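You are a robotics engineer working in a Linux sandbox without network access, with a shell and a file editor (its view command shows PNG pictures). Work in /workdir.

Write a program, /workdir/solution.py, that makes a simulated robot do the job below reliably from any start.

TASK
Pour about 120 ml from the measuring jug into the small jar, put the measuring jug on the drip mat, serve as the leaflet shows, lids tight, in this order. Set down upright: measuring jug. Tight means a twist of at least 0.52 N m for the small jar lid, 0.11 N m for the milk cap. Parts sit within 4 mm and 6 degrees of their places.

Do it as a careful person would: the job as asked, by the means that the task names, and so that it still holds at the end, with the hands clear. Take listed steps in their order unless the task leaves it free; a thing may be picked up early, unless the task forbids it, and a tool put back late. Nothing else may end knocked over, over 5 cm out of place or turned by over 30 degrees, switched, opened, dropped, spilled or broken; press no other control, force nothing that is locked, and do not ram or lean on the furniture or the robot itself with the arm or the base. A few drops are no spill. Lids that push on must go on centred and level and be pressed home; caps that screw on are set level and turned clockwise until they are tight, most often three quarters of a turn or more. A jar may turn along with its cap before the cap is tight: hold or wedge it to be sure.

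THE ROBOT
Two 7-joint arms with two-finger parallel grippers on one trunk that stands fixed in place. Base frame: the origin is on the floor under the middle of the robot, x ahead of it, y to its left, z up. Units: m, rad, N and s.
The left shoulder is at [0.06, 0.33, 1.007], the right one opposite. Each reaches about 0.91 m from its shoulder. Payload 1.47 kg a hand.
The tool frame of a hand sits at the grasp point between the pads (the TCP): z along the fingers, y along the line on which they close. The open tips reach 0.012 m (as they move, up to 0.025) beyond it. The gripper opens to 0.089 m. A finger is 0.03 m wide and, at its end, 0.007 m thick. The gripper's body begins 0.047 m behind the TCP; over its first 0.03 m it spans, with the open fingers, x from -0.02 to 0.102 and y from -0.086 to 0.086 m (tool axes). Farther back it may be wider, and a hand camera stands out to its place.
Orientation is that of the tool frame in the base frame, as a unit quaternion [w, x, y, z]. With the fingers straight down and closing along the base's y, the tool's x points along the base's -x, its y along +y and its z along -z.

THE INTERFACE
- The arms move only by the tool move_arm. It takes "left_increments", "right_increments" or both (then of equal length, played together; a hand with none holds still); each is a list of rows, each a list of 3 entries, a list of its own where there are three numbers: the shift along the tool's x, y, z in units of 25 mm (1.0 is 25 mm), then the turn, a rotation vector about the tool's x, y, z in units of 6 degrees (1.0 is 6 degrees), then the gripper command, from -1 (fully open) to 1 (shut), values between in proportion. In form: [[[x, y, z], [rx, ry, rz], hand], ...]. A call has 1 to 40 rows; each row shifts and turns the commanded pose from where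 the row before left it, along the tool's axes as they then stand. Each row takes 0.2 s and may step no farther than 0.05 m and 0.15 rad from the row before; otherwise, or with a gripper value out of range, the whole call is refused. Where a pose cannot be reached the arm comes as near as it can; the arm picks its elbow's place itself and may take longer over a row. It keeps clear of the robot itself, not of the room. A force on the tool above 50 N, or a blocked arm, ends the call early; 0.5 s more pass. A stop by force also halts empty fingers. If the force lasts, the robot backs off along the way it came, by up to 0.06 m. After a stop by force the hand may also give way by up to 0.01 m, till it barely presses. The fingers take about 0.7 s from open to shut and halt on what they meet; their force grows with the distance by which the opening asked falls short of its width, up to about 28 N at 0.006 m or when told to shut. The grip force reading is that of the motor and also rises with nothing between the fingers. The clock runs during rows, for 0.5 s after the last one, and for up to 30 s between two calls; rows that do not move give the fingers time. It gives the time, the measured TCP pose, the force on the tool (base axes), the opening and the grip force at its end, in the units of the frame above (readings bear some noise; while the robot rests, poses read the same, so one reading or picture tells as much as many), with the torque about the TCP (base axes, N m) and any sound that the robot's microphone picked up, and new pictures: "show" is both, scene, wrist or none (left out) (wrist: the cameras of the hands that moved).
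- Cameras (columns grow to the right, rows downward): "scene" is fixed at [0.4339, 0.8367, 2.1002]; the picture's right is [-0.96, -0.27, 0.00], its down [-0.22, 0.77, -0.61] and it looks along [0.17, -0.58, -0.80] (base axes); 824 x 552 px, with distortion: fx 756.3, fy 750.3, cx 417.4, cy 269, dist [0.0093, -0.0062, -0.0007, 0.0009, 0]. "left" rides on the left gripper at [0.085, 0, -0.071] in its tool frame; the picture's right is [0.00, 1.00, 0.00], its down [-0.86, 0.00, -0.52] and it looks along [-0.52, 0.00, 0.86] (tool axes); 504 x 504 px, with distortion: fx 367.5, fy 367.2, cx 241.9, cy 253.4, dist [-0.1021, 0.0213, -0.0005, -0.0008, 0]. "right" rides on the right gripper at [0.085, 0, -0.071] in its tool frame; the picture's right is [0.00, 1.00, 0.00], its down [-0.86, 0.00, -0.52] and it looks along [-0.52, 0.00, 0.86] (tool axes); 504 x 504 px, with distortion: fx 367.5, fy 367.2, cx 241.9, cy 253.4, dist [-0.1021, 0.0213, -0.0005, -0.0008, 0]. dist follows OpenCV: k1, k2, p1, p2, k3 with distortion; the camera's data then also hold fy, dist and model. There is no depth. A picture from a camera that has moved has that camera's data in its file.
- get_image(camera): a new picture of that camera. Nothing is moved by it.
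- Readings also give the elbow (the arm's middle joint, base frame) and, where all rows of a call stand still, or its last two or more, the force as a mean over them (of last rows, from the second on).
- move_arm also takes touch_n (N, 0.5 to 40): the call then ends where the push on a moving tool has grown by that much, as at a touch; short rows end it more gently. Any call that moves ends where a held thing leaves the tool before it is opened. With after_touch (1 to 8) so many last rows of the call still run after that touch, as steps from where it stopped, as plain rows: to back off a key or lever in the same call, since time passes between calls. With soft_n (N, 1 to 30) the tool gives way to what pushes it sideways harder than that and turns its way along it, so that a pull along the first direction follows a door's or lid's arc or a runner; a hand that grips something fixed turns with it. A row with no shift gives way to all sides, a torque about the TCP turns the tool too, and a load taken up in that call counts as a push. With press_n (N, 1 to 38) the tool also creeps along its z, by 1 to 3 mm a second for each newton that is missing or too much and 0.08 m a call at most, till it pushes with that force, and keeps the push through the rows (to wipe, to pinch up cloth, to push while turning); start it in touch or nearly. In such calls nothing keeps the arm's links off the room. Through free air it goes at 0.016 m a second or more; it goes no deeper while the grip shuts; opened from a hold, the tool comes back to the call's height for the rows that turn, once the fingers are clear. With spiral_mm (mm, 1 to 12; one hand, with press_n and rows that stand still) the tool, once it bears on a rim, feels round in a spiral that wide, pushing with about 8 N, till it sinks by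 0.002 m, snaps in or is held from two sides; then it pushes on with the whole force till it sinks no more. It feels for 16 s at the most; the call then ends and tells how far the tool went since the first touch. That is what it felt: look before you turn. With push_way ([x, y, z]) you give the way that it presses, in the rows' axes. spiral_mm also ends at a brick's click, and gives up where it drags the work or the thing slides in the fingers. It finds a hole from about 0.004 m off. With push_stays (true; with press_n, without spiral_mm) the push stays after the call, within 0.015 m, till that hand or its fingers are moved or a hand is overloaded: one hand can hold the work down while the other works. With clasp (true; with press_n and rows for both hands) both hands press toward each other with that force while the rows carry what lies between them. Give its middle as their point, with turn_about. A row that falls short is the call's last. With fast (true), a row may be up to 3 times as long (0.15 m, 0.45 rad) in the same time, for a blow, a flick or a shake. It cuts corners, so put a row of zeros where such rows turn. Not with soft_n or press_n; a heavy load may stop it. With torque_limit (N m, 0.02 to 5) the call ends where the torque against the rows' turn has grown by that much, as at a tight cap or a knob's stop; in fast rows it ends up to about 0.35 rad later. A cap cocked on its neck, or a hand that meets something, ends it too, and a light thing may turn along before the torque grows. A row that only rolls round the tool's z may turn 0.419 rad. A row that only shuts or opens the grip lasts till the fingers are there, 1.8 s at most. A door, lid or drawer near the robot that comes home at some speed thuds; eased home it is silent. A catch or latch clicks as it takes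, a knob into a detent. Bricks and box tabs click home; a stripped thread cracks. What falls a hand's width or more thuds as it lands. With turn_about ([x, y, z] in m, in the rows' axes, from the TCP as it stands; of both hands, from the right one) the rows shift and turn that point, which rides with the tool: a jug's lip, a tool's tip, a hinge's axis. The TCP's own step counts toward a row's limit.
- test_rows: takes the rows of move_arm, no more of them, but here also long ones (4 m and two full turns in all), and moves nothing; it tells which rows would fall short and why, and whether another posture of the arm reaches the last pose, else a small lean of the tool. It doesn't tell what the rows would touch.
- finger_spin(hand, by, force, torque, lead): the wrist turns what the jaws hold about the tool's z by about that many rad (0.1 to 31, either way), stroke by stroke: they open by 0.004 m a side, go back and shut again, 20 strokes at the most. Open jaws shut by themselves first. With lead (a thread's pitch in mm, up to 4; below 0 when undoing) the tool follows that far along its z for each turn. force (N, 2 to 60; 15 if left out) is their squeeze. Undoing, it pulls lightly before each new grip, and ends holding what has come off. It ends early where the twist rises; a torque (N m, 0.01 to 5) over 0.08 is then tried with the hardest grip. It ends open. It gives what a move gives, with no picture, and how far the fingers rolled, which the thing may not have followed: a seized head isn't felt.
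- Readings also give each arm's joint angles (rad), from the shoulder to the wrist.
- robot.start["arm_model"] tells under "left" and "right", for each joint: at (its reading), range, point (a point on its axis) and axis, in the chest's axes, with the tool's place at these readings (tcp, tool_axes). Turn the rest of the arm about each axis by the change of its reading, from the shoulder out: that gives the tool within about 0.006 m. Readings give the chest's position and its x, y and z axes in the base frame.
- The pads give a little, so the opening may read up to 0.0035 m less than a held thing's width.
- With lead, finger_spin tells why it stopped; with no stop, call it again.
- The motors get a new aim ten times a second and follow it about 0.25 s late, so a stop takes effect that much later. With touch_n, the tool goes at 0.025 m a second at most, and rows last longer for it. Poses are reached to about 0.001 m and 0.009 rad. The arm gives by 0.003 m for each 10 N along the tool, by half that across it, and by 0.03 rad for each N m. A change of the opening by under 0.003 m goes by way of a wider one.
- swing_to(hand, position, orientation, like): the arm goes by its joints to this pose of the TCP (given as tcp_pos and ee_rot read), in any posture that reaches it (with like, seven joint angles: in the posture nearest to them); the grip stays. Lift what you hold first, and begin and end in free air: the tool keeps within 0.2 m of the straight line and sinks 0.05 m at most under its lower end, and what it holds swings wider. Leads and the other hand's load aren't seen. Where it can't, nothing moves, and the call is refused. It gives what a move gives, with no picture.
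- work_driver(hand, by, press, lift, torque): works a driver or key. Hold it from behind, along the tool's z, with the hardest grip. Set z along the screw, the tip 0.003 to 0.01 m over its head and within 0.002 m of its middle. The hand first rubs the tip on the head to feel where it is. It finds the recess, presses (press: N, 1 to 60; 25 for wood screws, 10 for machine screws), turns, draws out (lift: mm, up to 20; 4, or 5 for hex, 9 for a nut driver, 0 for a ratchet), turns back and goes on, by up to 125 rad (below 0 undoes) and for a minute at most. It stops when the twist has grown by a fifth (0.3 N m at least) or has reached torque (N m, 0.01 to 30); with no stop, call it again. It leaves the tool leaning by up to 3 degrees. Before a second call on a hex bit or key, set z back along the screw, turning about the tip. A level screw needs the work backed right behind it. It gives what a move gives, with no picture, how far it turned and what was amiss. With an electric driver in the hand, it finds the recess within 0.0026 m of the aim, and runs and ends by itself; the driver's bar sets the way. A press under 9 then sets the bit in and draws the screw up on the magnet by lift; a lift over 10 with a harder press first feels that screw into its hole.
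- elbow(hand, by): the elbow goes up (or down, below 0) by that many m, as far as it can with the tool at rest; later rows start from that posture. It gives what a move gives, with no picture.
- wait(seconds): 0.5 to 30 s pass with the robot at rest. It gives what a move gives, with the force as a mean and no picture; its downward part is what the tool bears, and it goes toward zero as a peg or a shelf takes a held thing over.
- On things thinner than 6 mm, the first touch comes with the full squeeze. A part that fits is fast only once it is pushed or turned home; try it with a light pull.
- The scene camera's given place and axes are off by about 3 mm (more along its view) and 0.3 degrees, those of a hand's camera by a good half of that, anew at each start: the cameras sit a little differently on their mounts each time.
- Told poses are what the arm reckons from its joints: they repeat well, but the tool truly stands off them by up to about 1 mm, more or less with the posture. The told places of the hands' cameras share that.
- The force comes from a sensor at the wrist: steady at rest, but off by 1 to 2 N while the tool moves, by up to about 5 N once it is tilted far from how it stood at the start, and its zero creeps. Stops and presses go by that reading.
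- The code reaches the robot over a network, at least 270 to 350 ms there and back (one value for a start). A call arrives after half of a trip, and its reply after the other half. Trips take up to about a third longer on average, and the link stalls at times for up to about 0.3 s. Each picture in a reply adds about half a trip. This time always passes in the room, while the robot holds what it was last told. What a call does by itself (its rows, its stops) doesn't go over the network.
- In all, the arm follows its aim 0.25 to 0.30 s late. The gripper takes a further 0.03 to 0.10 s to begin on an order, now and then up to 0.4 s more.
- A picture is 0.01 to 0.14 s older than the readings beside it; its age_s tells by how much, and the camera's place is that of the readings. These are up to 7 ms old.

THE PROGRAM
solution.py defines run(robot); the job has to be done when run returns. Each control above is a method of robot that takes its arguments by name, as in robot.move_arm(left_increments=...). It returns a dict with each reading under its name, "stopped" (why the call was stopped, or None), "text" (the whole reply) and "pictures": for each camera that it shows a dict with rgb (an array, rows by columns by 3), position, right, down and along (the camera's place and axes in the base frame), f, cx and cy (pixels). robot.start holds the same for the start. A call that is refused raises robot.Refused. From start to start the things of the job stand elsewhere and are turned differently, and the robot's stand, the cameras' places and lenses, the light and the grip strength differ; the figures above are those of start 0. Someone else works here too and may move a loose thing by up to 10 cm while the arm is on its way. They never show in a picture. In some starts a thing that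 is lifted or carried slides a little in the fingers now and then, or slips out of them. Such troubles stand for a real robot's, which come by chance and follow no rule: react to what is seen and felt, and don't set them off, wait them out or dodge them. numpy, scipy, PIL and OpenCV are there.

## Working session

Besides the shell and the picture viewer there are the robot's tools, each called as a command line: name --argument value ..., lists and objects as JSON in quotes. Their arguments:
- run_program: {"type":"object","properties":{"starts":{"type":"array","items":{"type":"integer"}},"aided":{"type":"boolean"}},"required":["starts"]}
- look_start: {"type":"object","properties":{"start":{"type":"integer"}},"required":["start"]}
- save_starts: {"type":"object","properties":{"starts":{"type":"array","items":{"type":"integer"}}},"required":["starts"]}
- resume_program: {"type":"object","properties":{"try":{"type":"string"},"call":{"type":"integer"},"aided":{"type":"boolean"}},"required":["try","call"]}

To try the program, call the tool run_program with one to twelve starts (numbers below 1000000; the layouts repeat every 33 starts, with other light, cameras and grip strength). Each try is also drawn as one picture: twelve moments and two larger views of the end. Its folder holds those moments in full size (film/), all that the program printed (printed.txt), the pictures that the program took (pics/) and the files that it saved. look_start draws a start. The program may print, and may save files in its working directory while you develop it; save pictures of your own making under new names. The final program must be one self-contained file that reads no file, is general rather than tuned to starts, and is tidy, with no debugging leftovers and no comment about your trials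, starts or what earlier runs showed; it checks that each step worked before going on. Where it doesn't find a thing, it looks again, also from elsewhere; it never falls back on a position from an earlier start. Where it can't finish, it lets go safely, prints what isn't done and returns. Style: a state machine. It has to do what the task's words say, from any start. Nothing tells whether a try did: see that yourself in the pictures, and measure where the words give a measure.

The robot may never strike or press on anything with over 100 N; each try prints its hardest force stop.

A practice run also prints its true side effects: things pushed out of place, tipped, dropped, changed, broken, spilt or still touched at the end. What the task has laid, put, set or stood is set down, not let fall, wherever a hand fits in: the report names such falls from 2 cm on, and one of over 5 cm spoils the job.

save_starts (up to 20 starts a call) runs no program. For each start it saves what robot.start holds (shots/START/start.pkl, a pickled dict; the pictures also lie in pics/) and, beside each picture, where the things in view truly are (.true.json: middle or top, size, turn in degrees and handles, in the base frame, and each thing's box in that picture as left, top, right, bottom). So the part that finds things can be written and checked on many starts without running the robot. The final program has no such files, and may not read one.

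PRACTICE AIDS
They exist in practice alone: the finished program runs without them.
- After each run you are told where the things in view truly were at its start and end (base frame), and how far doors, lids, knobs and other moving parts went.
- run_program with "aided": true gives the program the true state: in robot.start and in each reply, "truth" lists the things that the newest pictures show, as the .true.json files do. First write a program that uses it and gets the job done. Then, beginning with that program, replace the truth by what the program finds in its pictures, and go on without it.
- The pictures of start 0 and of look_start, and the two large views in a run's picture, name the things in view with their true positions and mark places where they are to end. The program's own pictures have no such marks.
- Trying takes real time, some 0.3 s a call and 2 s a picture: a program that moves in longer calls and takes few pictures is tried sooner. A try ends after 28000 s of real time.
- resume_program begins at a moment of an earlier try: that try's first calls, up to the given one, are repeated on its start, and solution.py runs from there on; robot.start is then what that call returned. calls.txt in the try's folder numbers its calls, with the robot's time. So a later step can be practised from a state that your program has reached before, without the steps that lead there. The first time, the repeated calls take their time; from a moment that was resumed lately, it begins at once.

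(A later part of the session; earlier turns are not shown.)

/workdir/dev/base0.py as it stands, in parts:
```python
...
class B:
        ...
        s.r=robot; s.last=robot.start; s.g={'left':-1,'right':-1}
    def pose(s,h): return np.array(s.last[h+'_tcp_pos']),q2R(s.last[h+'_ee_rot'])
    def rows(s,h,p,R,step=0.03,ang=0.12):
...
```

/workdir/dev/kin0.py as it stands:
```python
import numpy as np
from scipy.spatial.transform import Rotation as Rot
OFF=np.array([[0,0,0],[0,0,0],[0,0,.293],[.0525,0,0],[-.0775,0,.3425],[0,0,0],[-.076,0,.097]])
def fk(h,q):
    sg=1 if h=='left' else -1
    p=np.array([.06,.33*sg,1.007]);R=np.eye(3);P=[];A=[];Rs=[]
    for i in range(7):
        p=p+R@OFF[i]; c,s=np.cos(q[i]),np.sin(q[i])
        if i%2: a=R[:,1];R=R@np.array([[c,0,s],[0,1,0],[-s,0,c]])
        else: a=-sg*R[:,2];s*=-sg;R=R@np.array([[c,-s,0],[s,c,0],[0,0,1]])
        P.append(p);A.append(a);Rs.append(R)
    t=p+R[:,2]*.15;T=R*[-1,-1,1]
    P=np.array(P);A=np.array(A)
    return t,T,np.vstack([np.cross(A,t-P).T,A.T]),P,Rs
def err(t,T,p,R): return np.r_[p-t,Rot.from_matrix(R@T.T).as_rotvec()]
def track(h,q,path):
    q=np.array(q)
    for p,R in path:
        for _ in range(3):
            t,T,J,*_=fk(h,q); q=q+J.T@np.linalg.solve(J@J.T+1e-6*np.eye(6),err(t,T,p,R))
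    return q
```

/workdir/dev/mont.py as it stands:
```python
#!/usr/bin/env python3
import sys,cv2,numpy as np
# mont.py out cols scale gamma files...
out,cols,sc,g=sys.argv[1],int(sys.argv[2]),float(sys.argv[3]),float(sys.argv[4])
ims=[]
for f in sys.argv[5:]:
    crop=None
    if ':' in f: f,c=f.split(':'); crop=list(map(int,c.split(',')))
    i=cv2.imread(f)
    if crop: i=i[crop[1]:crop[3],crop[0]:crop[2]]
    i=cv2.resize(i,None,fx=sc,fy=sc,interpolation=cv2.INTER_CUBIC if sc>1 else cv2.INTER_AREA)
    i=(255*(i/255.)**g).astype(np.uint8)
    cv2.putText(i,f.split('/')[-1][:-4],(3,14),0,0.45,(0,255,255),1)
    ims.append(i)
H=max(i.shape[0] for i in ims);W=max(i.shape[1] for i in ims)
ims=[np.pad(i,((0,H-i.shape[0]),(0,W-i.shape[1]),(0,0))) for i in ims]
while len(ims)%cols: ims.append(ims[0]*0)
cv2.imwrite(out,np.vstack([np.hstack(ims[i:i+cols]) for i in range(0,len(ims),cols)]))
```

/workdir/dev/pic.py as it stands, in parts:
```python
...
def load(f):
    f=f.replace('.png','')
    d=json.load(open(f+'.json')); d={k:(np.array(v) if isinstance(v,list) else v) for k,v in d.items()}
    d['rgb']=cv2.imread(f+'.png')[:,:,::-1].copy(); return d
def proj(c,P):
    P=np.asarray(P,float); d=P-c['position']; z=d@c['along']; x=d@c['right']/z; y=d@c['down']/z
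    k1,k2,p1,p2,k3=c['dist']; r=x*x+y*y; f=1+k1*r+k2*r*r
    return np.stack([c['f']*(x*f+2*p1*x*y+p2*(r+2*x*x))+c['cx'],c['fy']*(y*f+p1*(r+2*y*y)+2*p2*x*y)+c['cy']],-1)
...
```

View /workdir/tmp/a.png

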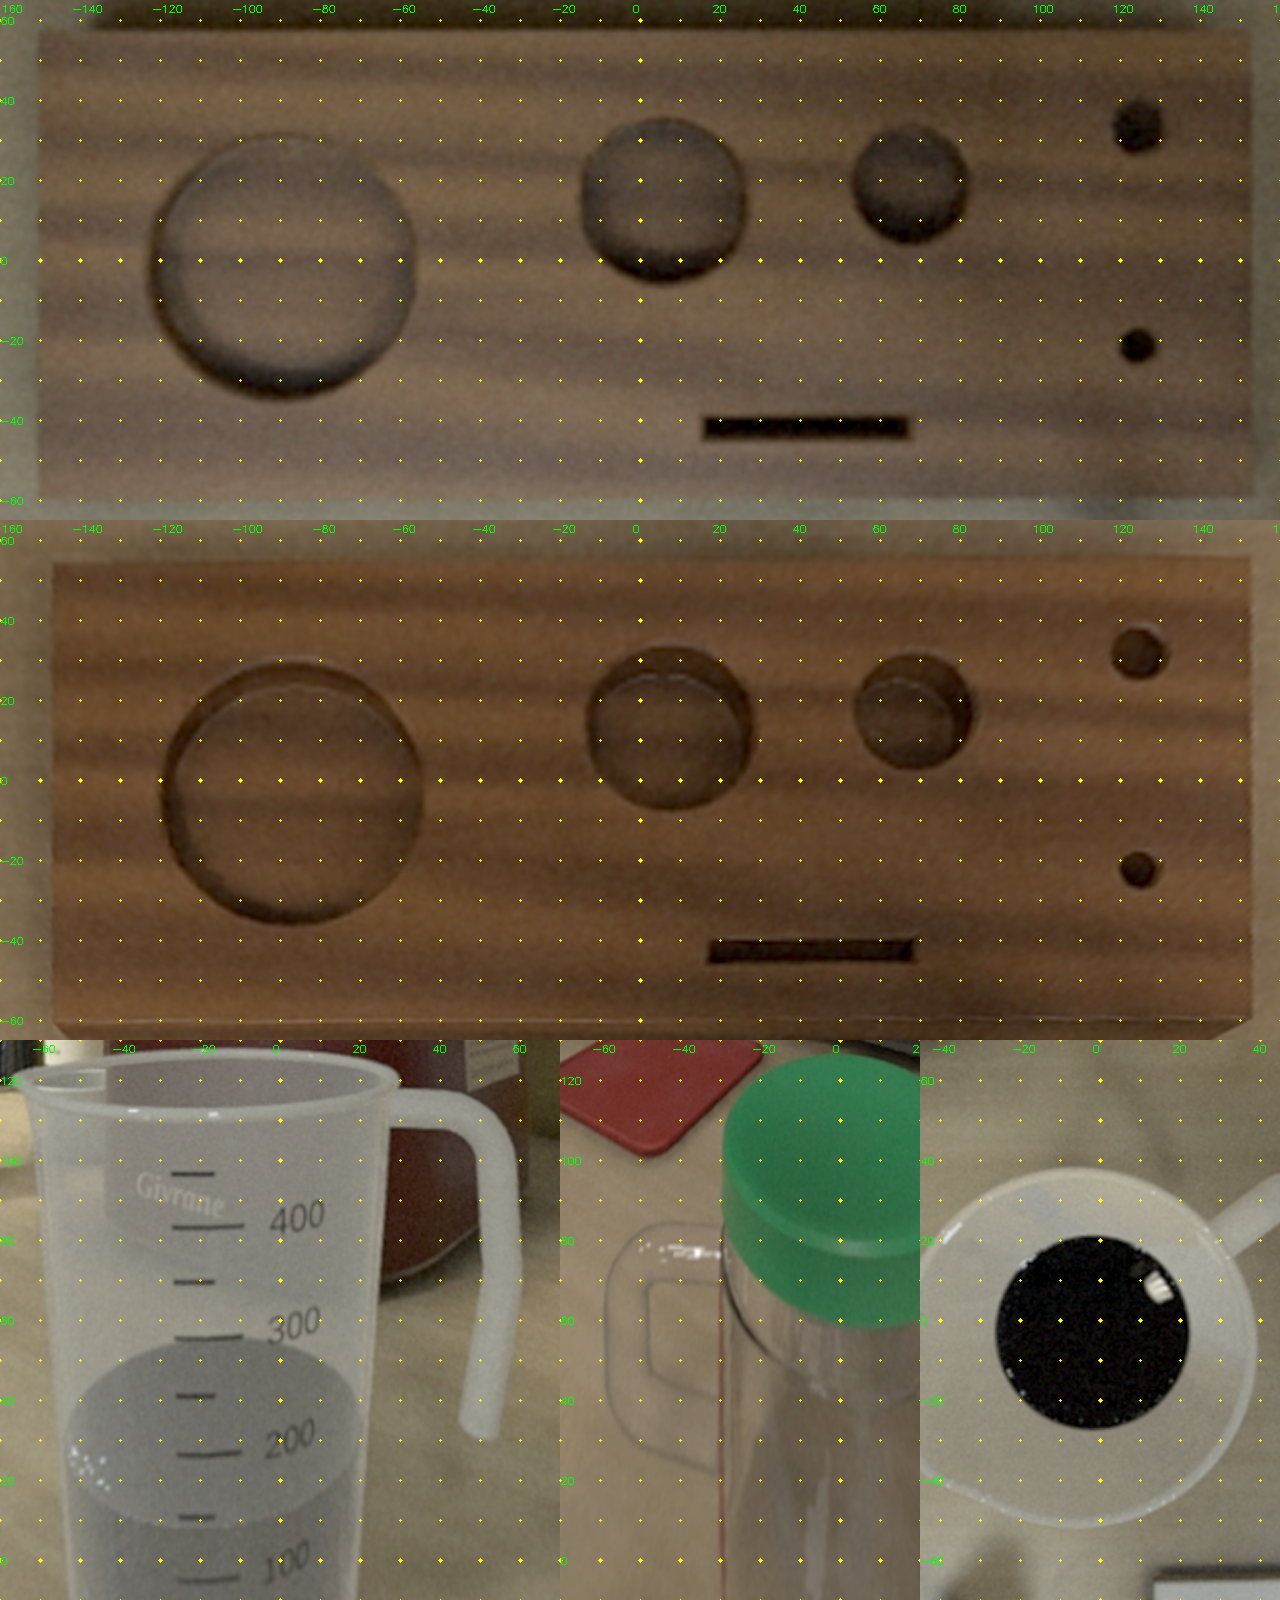

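```bash
cd /workdir
cut -c1-170 runs/006_start44/printed.txt | head -9; ls runs/006_start44/film; dev/mont.py tmp/a.png 3 3 0.5 shots/7/pics/000_scene.png:180,110,360,300 shots/2/pics/000_scene.png:280,150,440,320 shots/4/pics/000_scene.png:570,30,750,220 shots/3/pics/000_scene.png:620,140,800,330 shots/8/pics/000_scene.png:610,110,790,300 runs/006_start44/pics/016_scene.png:440,0,620,190
```

```text
/workdir/runs/006_start44
right err [-0.8  0.2  0. ] 0.22 t 6.5 [-0.188, -0.581, 0.579, 2.353, 0.316, 1.307, 0.572] [0.3, -0.2, 0.6]
grip tcp_pos=[0.3521, -0.1599, 1.0098] force=[0.0, -0.2, -0.1] moment=[0.05, 0.0, 0.01] width=0.0632 grasp_force=27.5 t=8.4 stop=None {}
turn tcp_pos=[0.3533, -0.16, 1.01] force=[-0.6, -2.0, 10.5] moment=[-0.09, 0.02, -0.01] width=0.0632 grasp_force=27.8 t=10.1 stop=None {}
turn tcp_pos=[0.3547, -0.1597, 1.0048] force=[-1.8, -2.6, 19.2] moment=[-0.21, 0.17, -0.14] width=0.0628 grasp_force=26.4 t=11.1 stop=None {}
turn tcp_pos=[0.355, -0.1592, 0.9971] force=[0.5, -2.0, 14.9] moment=[-0.11, 0.12, -0.11] width=0.0624 grasp_force=26.5 t=12.2 stop=None {}
turn tcp_pos=[0.3556, -0.1591, 0.9969] force=[-4.1, -3.3, 28.3] moment=[-0.31, 0.2, -0.35] width=0.0624 grasp_force=26.5 t=13.2 stop=None {}
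turn tcp_pos=[0.3561, -0.1589, 0.9968] force=[-2.6, -2.4, 29.3] moment=[-0.13, 0.13, -0.36] width=0.0624 grasp_force=26.9 t=14.3 stop=None {}
turn tcp_pos=[0.3567, -0.1585, 0.997] force=[-2.2, -2.6, 30.1] moment=[-0.15, 0.13, -0.31] width=0.0624 grasp_force=27.0 t=15.4 stop=None {}
00_0s.png
01_6s.png
02_12s.png
03_16s.png
04_18s.png
05_26s.png
06_56s.png
07_56s.png
08_75s.png
09_75s.png
10_79s.png
11_79s.png
```

View /workdir/tmp/a.png

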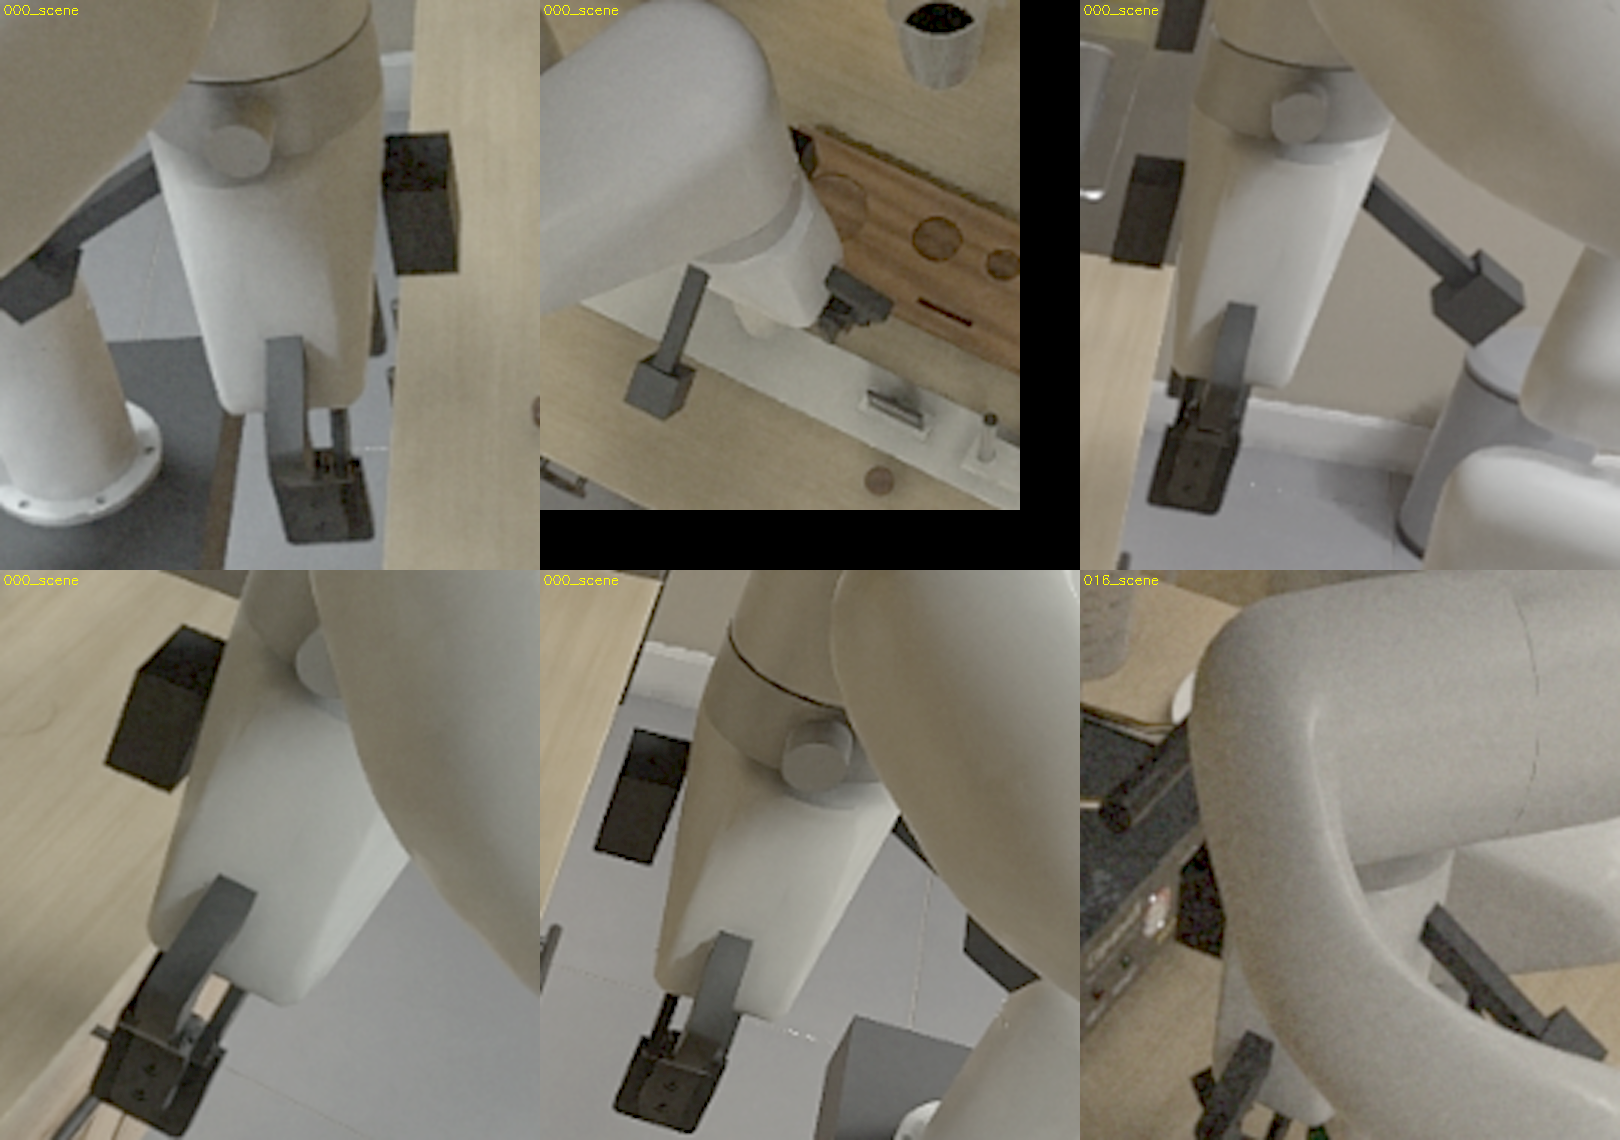

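View /workdir/runs/006_start10/film.png

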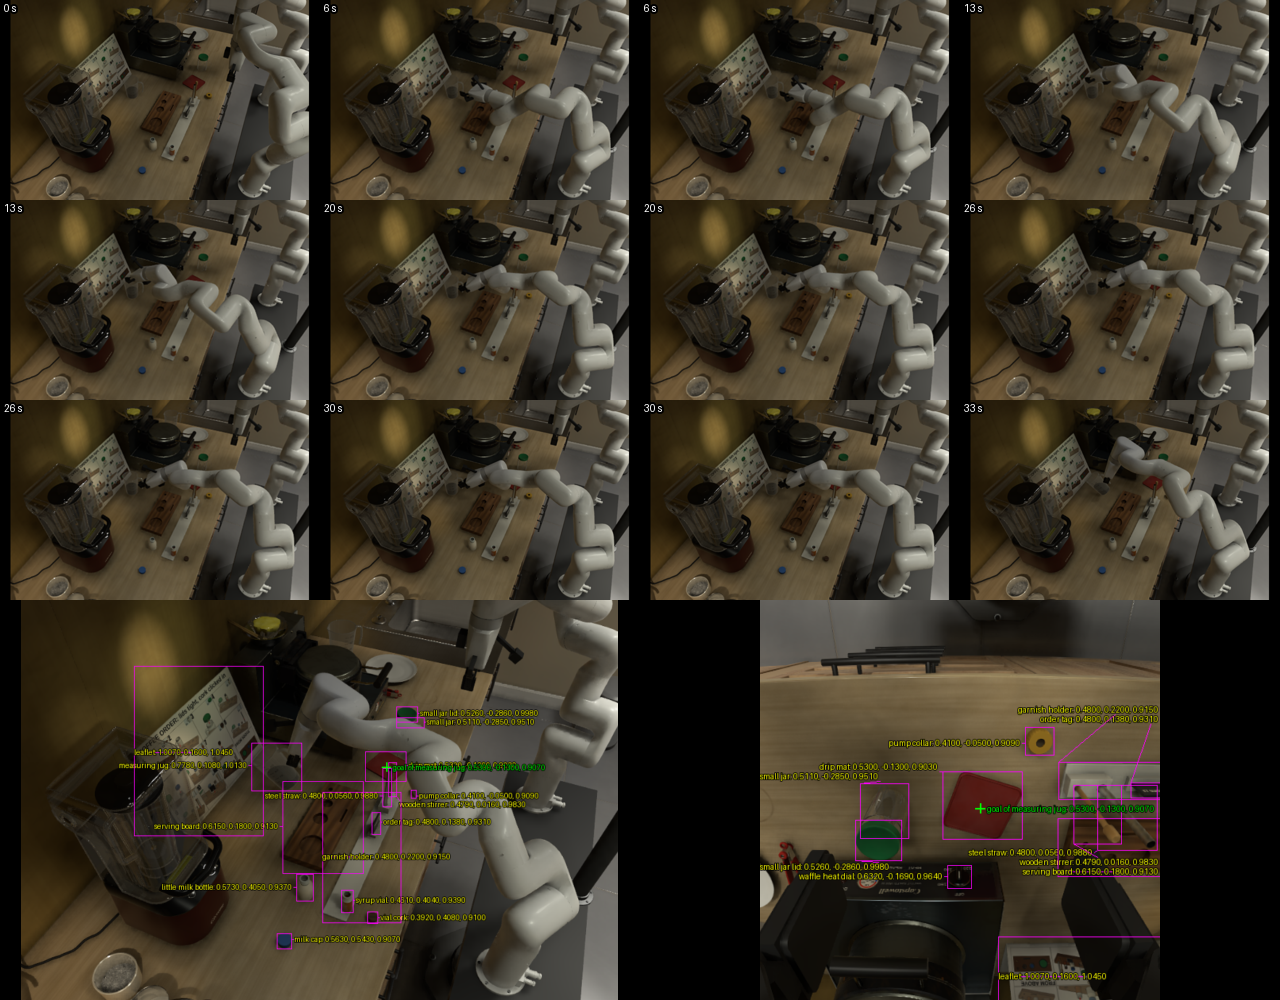

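```bash
cd /workdir && cat > tmp/ov.py <<'E'
import sys,pickle;sys.path.insert(0,'dev')
from pic import *; from kin0 import *
# link index, a, b, r   (link frames = base axes at zero pose); 7 = tool
CAPS=[(0,(0,0,-.2),(0,0,0),.052),(1,(0,-.015,0),(0,.075,0),.052),(1,(0,.075,0),(0,.07,.08),.048),(1,(0,.07,.08),(0,0,.17),.048),
(2,(0,0,-.12),(0,0,-.06),.047),(2,(0,0,-.06),(.0525,0,0),.047),(3,(0,.01,0),(0,-.065,0),.047),(3,(0,-.065,0),(-.06,-.055,.06),.045),(3,(-.06,-.055,.06),(-.0775,0,.12),.045),
(4,(0,0,-.22),(0,0,-.15),.044),(4,(0,0,-.15),(0,.07,-.07),.038),(4,(0,.07,-.07),(0,.07,0),.038),
(5,(0,.06,0),(0,-.01,0),.046),(5,(-.076,0,-.005),(-.076,0,.1),.044),
(7,(0,0,-.14),(0,0,-.11),.042),(7,(0,-.03,-.075),(0,.03,-.075),.026),(7,(.09,0,-.083),(.09,0,-.083),.02),(7,(.04,0,-.13),(.08,0,-.09),.01),(7,(-.06,0,-.15),(-.06,0,-.13),.02),
(7,(0,.05,0),(0,.06,-.02),.015),(7,(0,-.05,0),(0,-.06,-.02),.015)]
def draw(st,crop,sc):
    s=pickle.load(open(f'shots/{st}/start.pkl','rb'));c=s['pictures']['scene']
    im=(255*(c['rgb'][:,:,::-1]/255.)**.6).astype(np.uint8);im=cv2.resize(im,None,fx=sc,fy=sc)
    for h in('left','right'):
        t,T,J,P,Rs=fk(h,s[h+'_joint angles']);P=list(P)+[t];Rs=Rs+[T]
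        for l,a,b,r in CAPS:
            m=np.zeros(im.shape[:2],np.uint8)
            for x in np.linspace(a,b,8):
                w=P[l]+Rs[l]@x; u=np.random.randn(300,3);u/=np.linalg.norm(u,axis=1)[:,None]
                cv2.fillConvexPoly(m,cv2.convexHull((proj(c,w+u*r)*sc).astype(np.int32)),255)
            cv2.drawContours(im,cv2.findContours(m,0,2)[0],-1,[(0,0,255),(0,255,0),(255,0,0),(0,255,255)][l%4],1)
    l,t=int(crop[0]*sc),int(crop[1]*sc)
    return im[t:t+600,l:l+700]
cv2.imwrite('tmp/a.png',np.vstack([np.hstack([draw(7,(0,0),1.7),draw(2,(80,130),2)]),np.hstack([draw(5,(340,0),1.45),draw(6,(430,0),1.8)])]))
E
python3 tmp/ov.py
```

```text
(no output)
```

View /workdir/tmp/a.png

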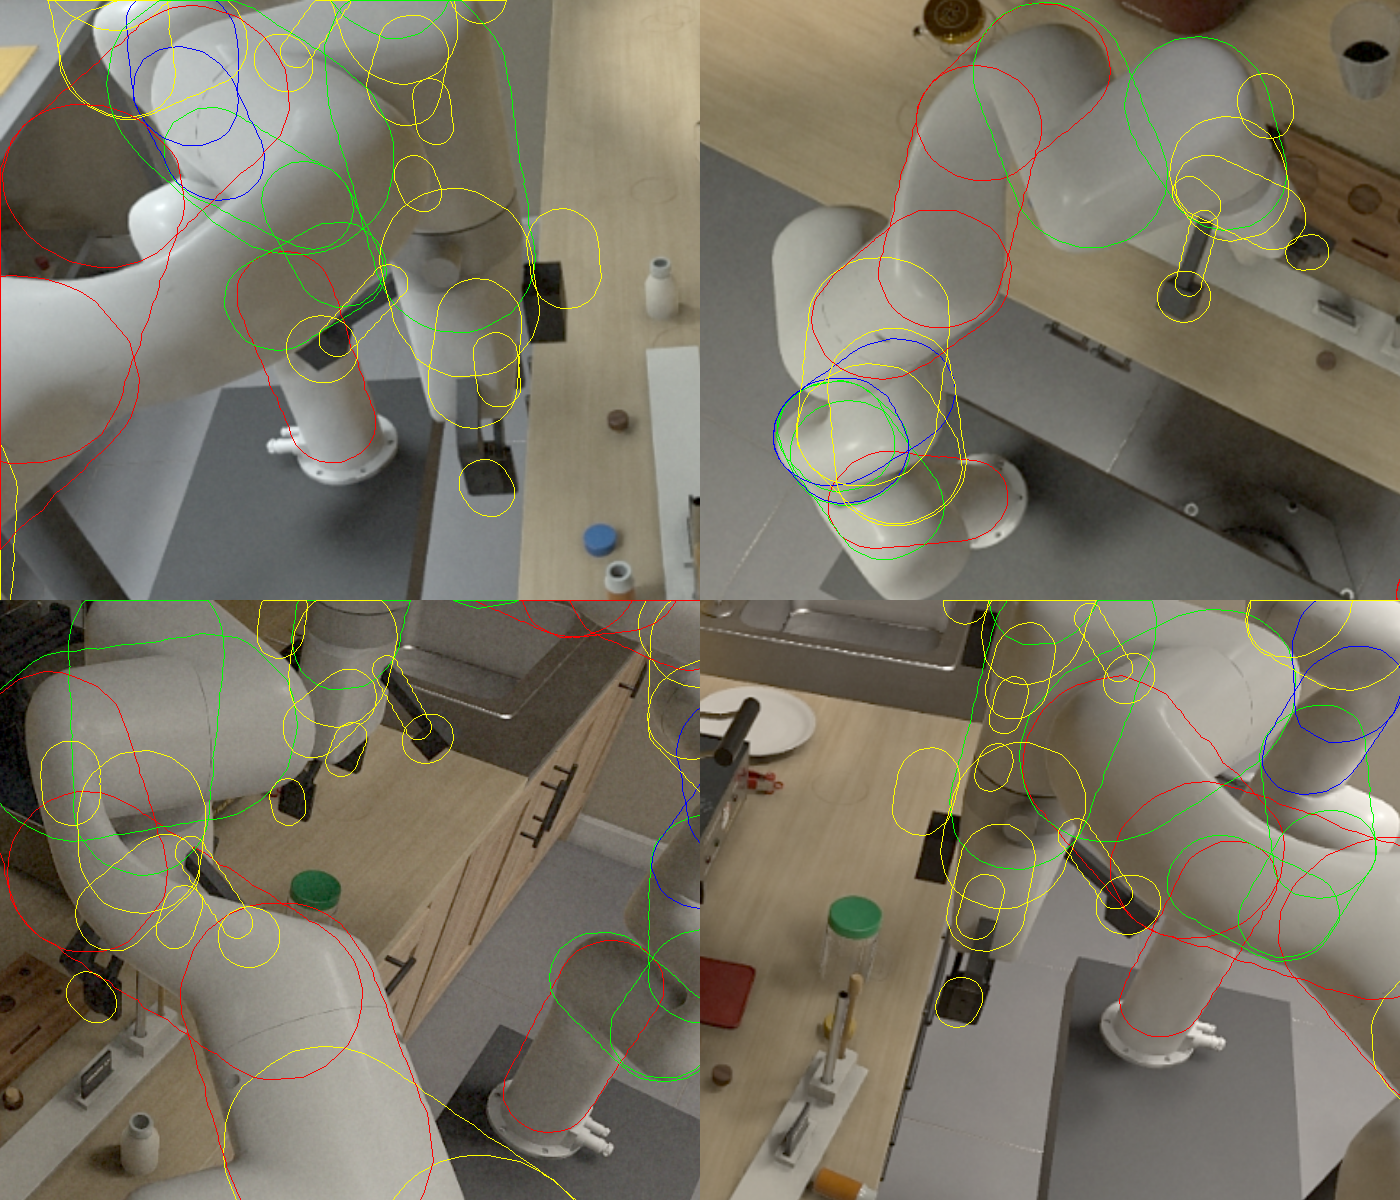

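```bash
cd /workdir && cat > tmp/ov.py <<'E'
import sys,pickle;sys.path.insert(0,'dev')
from pic import *; from kin0 import *
CAPS=[(0,(0,0,-.2),(0,0,0),.052),(1,(0,.01,0),(0,-.085,0),.052),(1,(0,-.085,0),(0,-.075,.08),.046),(1,(0,-.075,.08),(0,0,.17),.046),
(2,(0,0,-.12),(0,0,-.06),.047),(2,(0,0,-.06),(.0525,0,0),.047),(3,(0,-.005,0),(0,.08,0),.046),(3,(0,.08,0),(-.055,.065,.055),.042),(3,(-.055,.065,.055),(-.0775,0,.12),.042),
(4,(0,0,-.22),(0,0,-.14),.043),(4,(0,0,-.14),(0,.07,-.07),.03),(4,(0,.07,-.07),(0,.07,0),.03),
(5,(0,.06,0),(0,-.015,0),.042),(5,(-.076,0,0),(-.076,0,.1),.042),
(7,(0,0,-.14),(0,0,-.11),.04),(7,(0,-.025,-.07),(0,.025,-.07),.028),(7,(.09,0,-.083),(.09,0,-.083),.02),(7,(.04,0,-.13),(.08,0,-.09),.01),(7,(-.055,0,-.115),(-.055,0,-.09),.018),(7,(0,.05,-.135),(0,.05,-.135),.012),
(7,(0,.05,0),(0,.065,-.03),.015),(7,(0,-.05,0),(0,-.065,-.03),.015)]
BOX=[((.02,-.585,.9),(.43,-.31,1.02)),((.08,-.56,1.02),(.43,-.335,1.18)),((-.02,-.52,1.12),(.1,-.375,1.155)),((.11,.25,.9),(.36,.48,1.1)),((.14,.25,1.1),(.38,.48,1.38)),((.32,-.19,.9),(.42,.19,1.19))]
def draw(c,Q,B,crop,sc):
    im=(255*(c['rgb'][:,:,::-1]/255.)**.55).astype(np.uint8);im=cv2.resize(im,None,fx=sc,fy=sc)
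    for h,q in Q.items():
        t,T,J,P,Rs=fk(h,q);P=list(P)+[t];Rs=Rs+[T]
        m=np.zeros(im.shape[:2],np.uint8)
        for l,a,b,r in CAPS:
            for x in np.linspace(a,b,8):
                w=P[l]+Rs[l]@x; u=np.random.randn(300,3);u/=np.linalg.norm(u,axis=1)[:,None]
                cv2.fillConvexPoly(m,cv2.convexHull((proj(c,w+u*r)*sc).astype(np.int32)),255)
        cv2.drawContours(im,cv2.findContours(m,1,2)[0],-1,(0,0,255),1)
    for a,b in BOX if B else []:
        C=np.array([[x,y,z] for x in(a[0],b[0]) for y in (a[1],b[1]) for z in (a[2],b[2])])+[*B,0]
        p=(proj(c,C)*sc).astype(int)
        for i in range(8):
            for k in (1,2,4):
                if i&k: cv2.line(im,tuple(p[i]),tuple(p[i-k]),(0,255,0),1)
    l,t=int(crop[0]*sc),int(crop[1]*sc)
    return im[t:t+552,l:l+824]
def S(st,B,hs=(),crop=(0,0),sc=1):
    s=pickle.load(open(f'shots/{st}/start.pkl','rb'));return draw(s['pictures']['scene'],{h:s[h+'_joint angles'] for h in hs},B,crop,sc)
a=draw(load('runs/006_start10/pics/022_scene'),{'left':[1.051,0.723,-0.878,1.576,-0.339,0.304,1.084]},None,(280,130),1.6)
cv2.imwrite('tmp/a.png',np.vstack([np.hstack([a,S(2,(.615,.03),['left'])]),np.hstack([S(7,(.615,.08)),S(4,(.615,.08),['left'])])]))
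E
python3 tmp/ov.py
```

```text
(no output)
```

View /workdir/tmp/a.png

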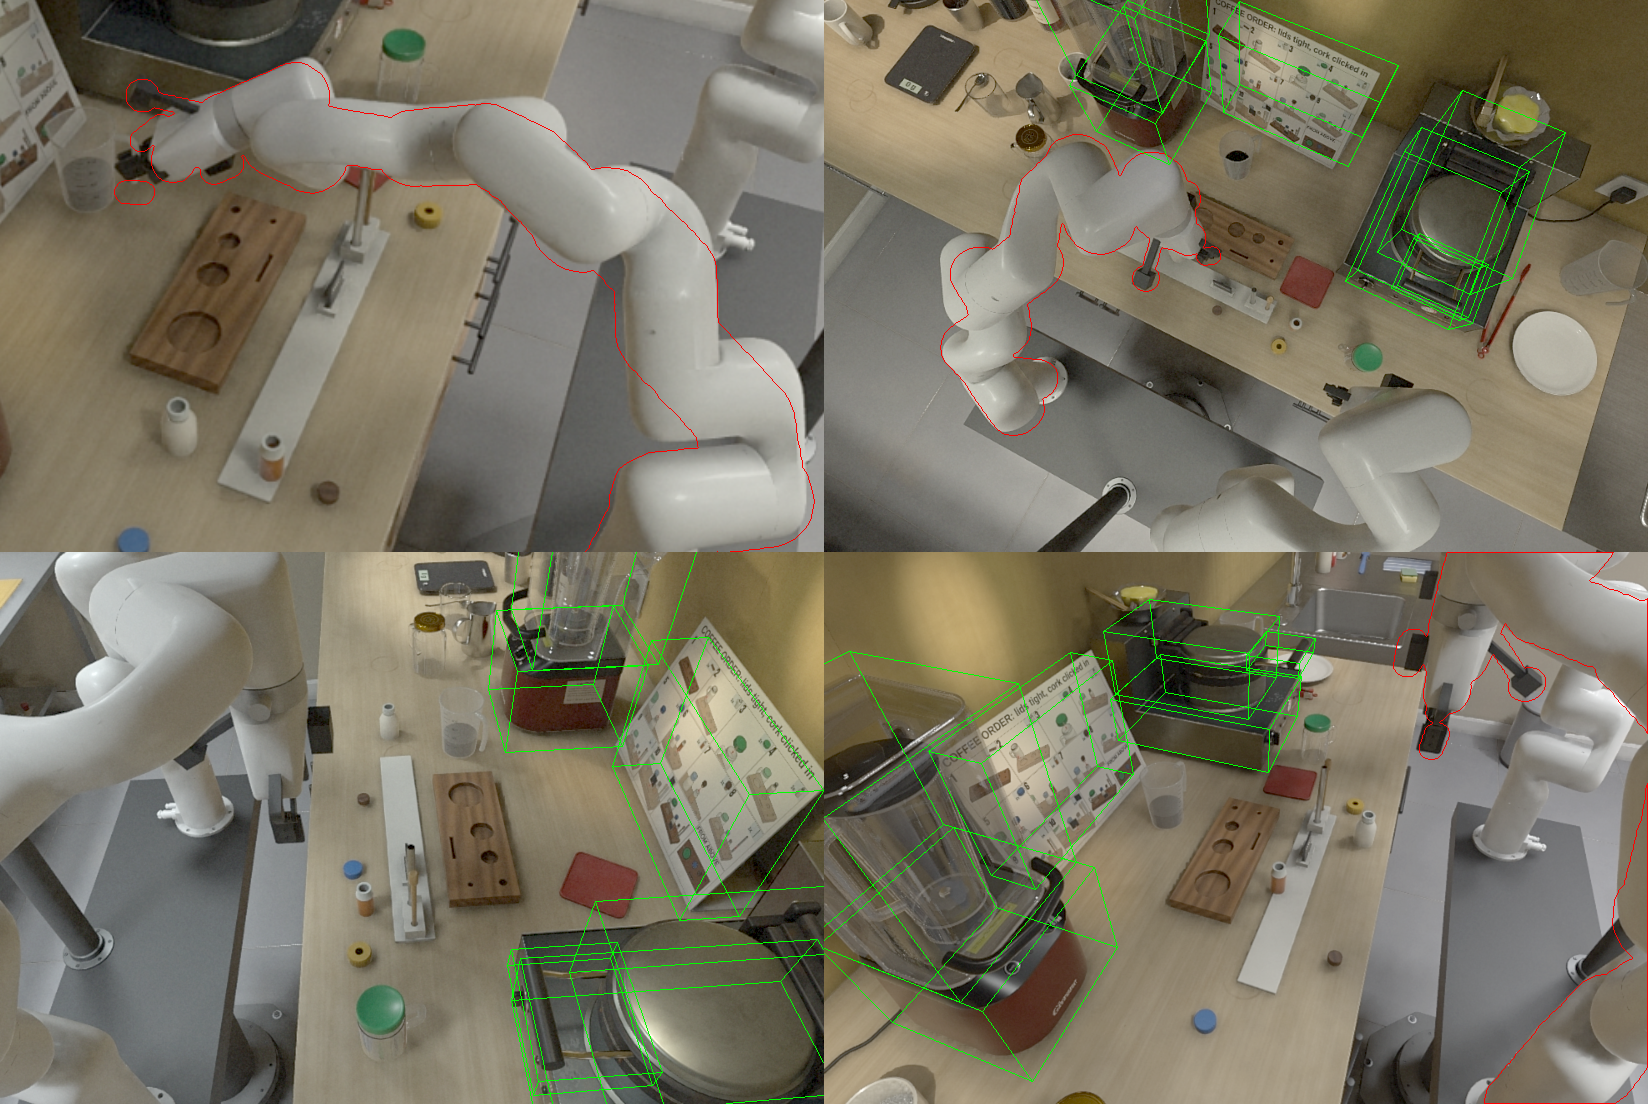

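```bash
cd /workdir && cat > tmp/k.py <<'E'
import pickle,sys;sys.path.insert(0,'dev')
from kin0 import *; from pic import *
np.set_printoptions(precision=2,suppress=True,linewidth=170)
o=[]
for st in (0,3):
  L=pickle.load(open(f'runs/005_start{st}/iklog.pkl','rb'))
  for a,b in zip(L,L[1:]):
    k,h,rows,r=b
    if k=='swing':
        d=np.array(r[h+'_joint angles'])-a[3][h+'_joint angles']; o.append((round(abs(d).max(),2),int(abs(d).argmax()),round(float(np.linalg.norm(np.subtract(r[h+'_tcp_pos'],a[3][h+'_tcp_pos']))),2),round(r['time_s']-a[3]['time_s'],1)))
print([tuple(map(float,x)) for x in sorted(o)])
def back(c,u,v,z):
    d=c['along']+c['right']*(u-c['cx'])/c['f']+c['down']*(v-c['cy'])/c['fy'];return c['position']+d*(z-c['position'][2])/d[2]
c=load('shots/7/pics/000_scene');np.set_printoptions(precision=3)
for n,u,v,z in [('gold',430,70,1.0),('pitcher',475,105,.9),('edge',312,200,.9),('edge',297,500,.9),('pole',88,395,.74)]: print(n,back(c,u,v,z)-[.615,.08,0]*np.array(n!='pole'))
E
python3 tmp/k.py
```

```text
[(0.23, 0.0, 0.14, 2.2), (0.37, 1.0, 0.14, 1.5), (0.54, 6.0, 0.17, 2.5), (0.55, 0.0, 0.17, 1.8), (0.57, 2.0, 0.21, 1.7), (0.63, 0.0, 0.05, 1.8), (0.64, 0.0, 0.12, 2.0), (0.65, 0.0, 0.07, 2.0), (0.67, 6.0, 0.21, 2.7), (0.68, 5.0, 0.41, 2.0), (0.7, 5.0, 0.42, 2.0), (0.83, 6.0, 0.22, 2.2), (0.88, 0.0, 0.17, 2.1), (0.94, 6.0, 0.05, 2.1), (1.0, 6.0, 0.08, 2.3), (1.06, 6.0, 0.15, 2.4), (1.1, 6.0, 0.21, 2.6), (1.16, 6.0, 0.27, 2.4), (1.18, 6.0, 0.07, 2.5), (1.26, 6.0, 0.04, 2.6), (1.28, 6.0, 0.16, 2.7), (1.32, 0.0, 0.41, 2.5), (1.38, 2.0, 0.24, 2.7), (1.63, 0.0, 0.4, 3.7), (2.42, 6.0, 0.23, 3.7), (2.51, 6.0, 0.24, 3.9)]
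gold [-0.018  0.622  1.   ]
pitcher [0.097 0.62  0.9  ]
edge [-0.296  0.282  0.9  ]
edge [-0.291 -0.364  0.9  ]
pole [-0.105  0.017  0.74 ]
```

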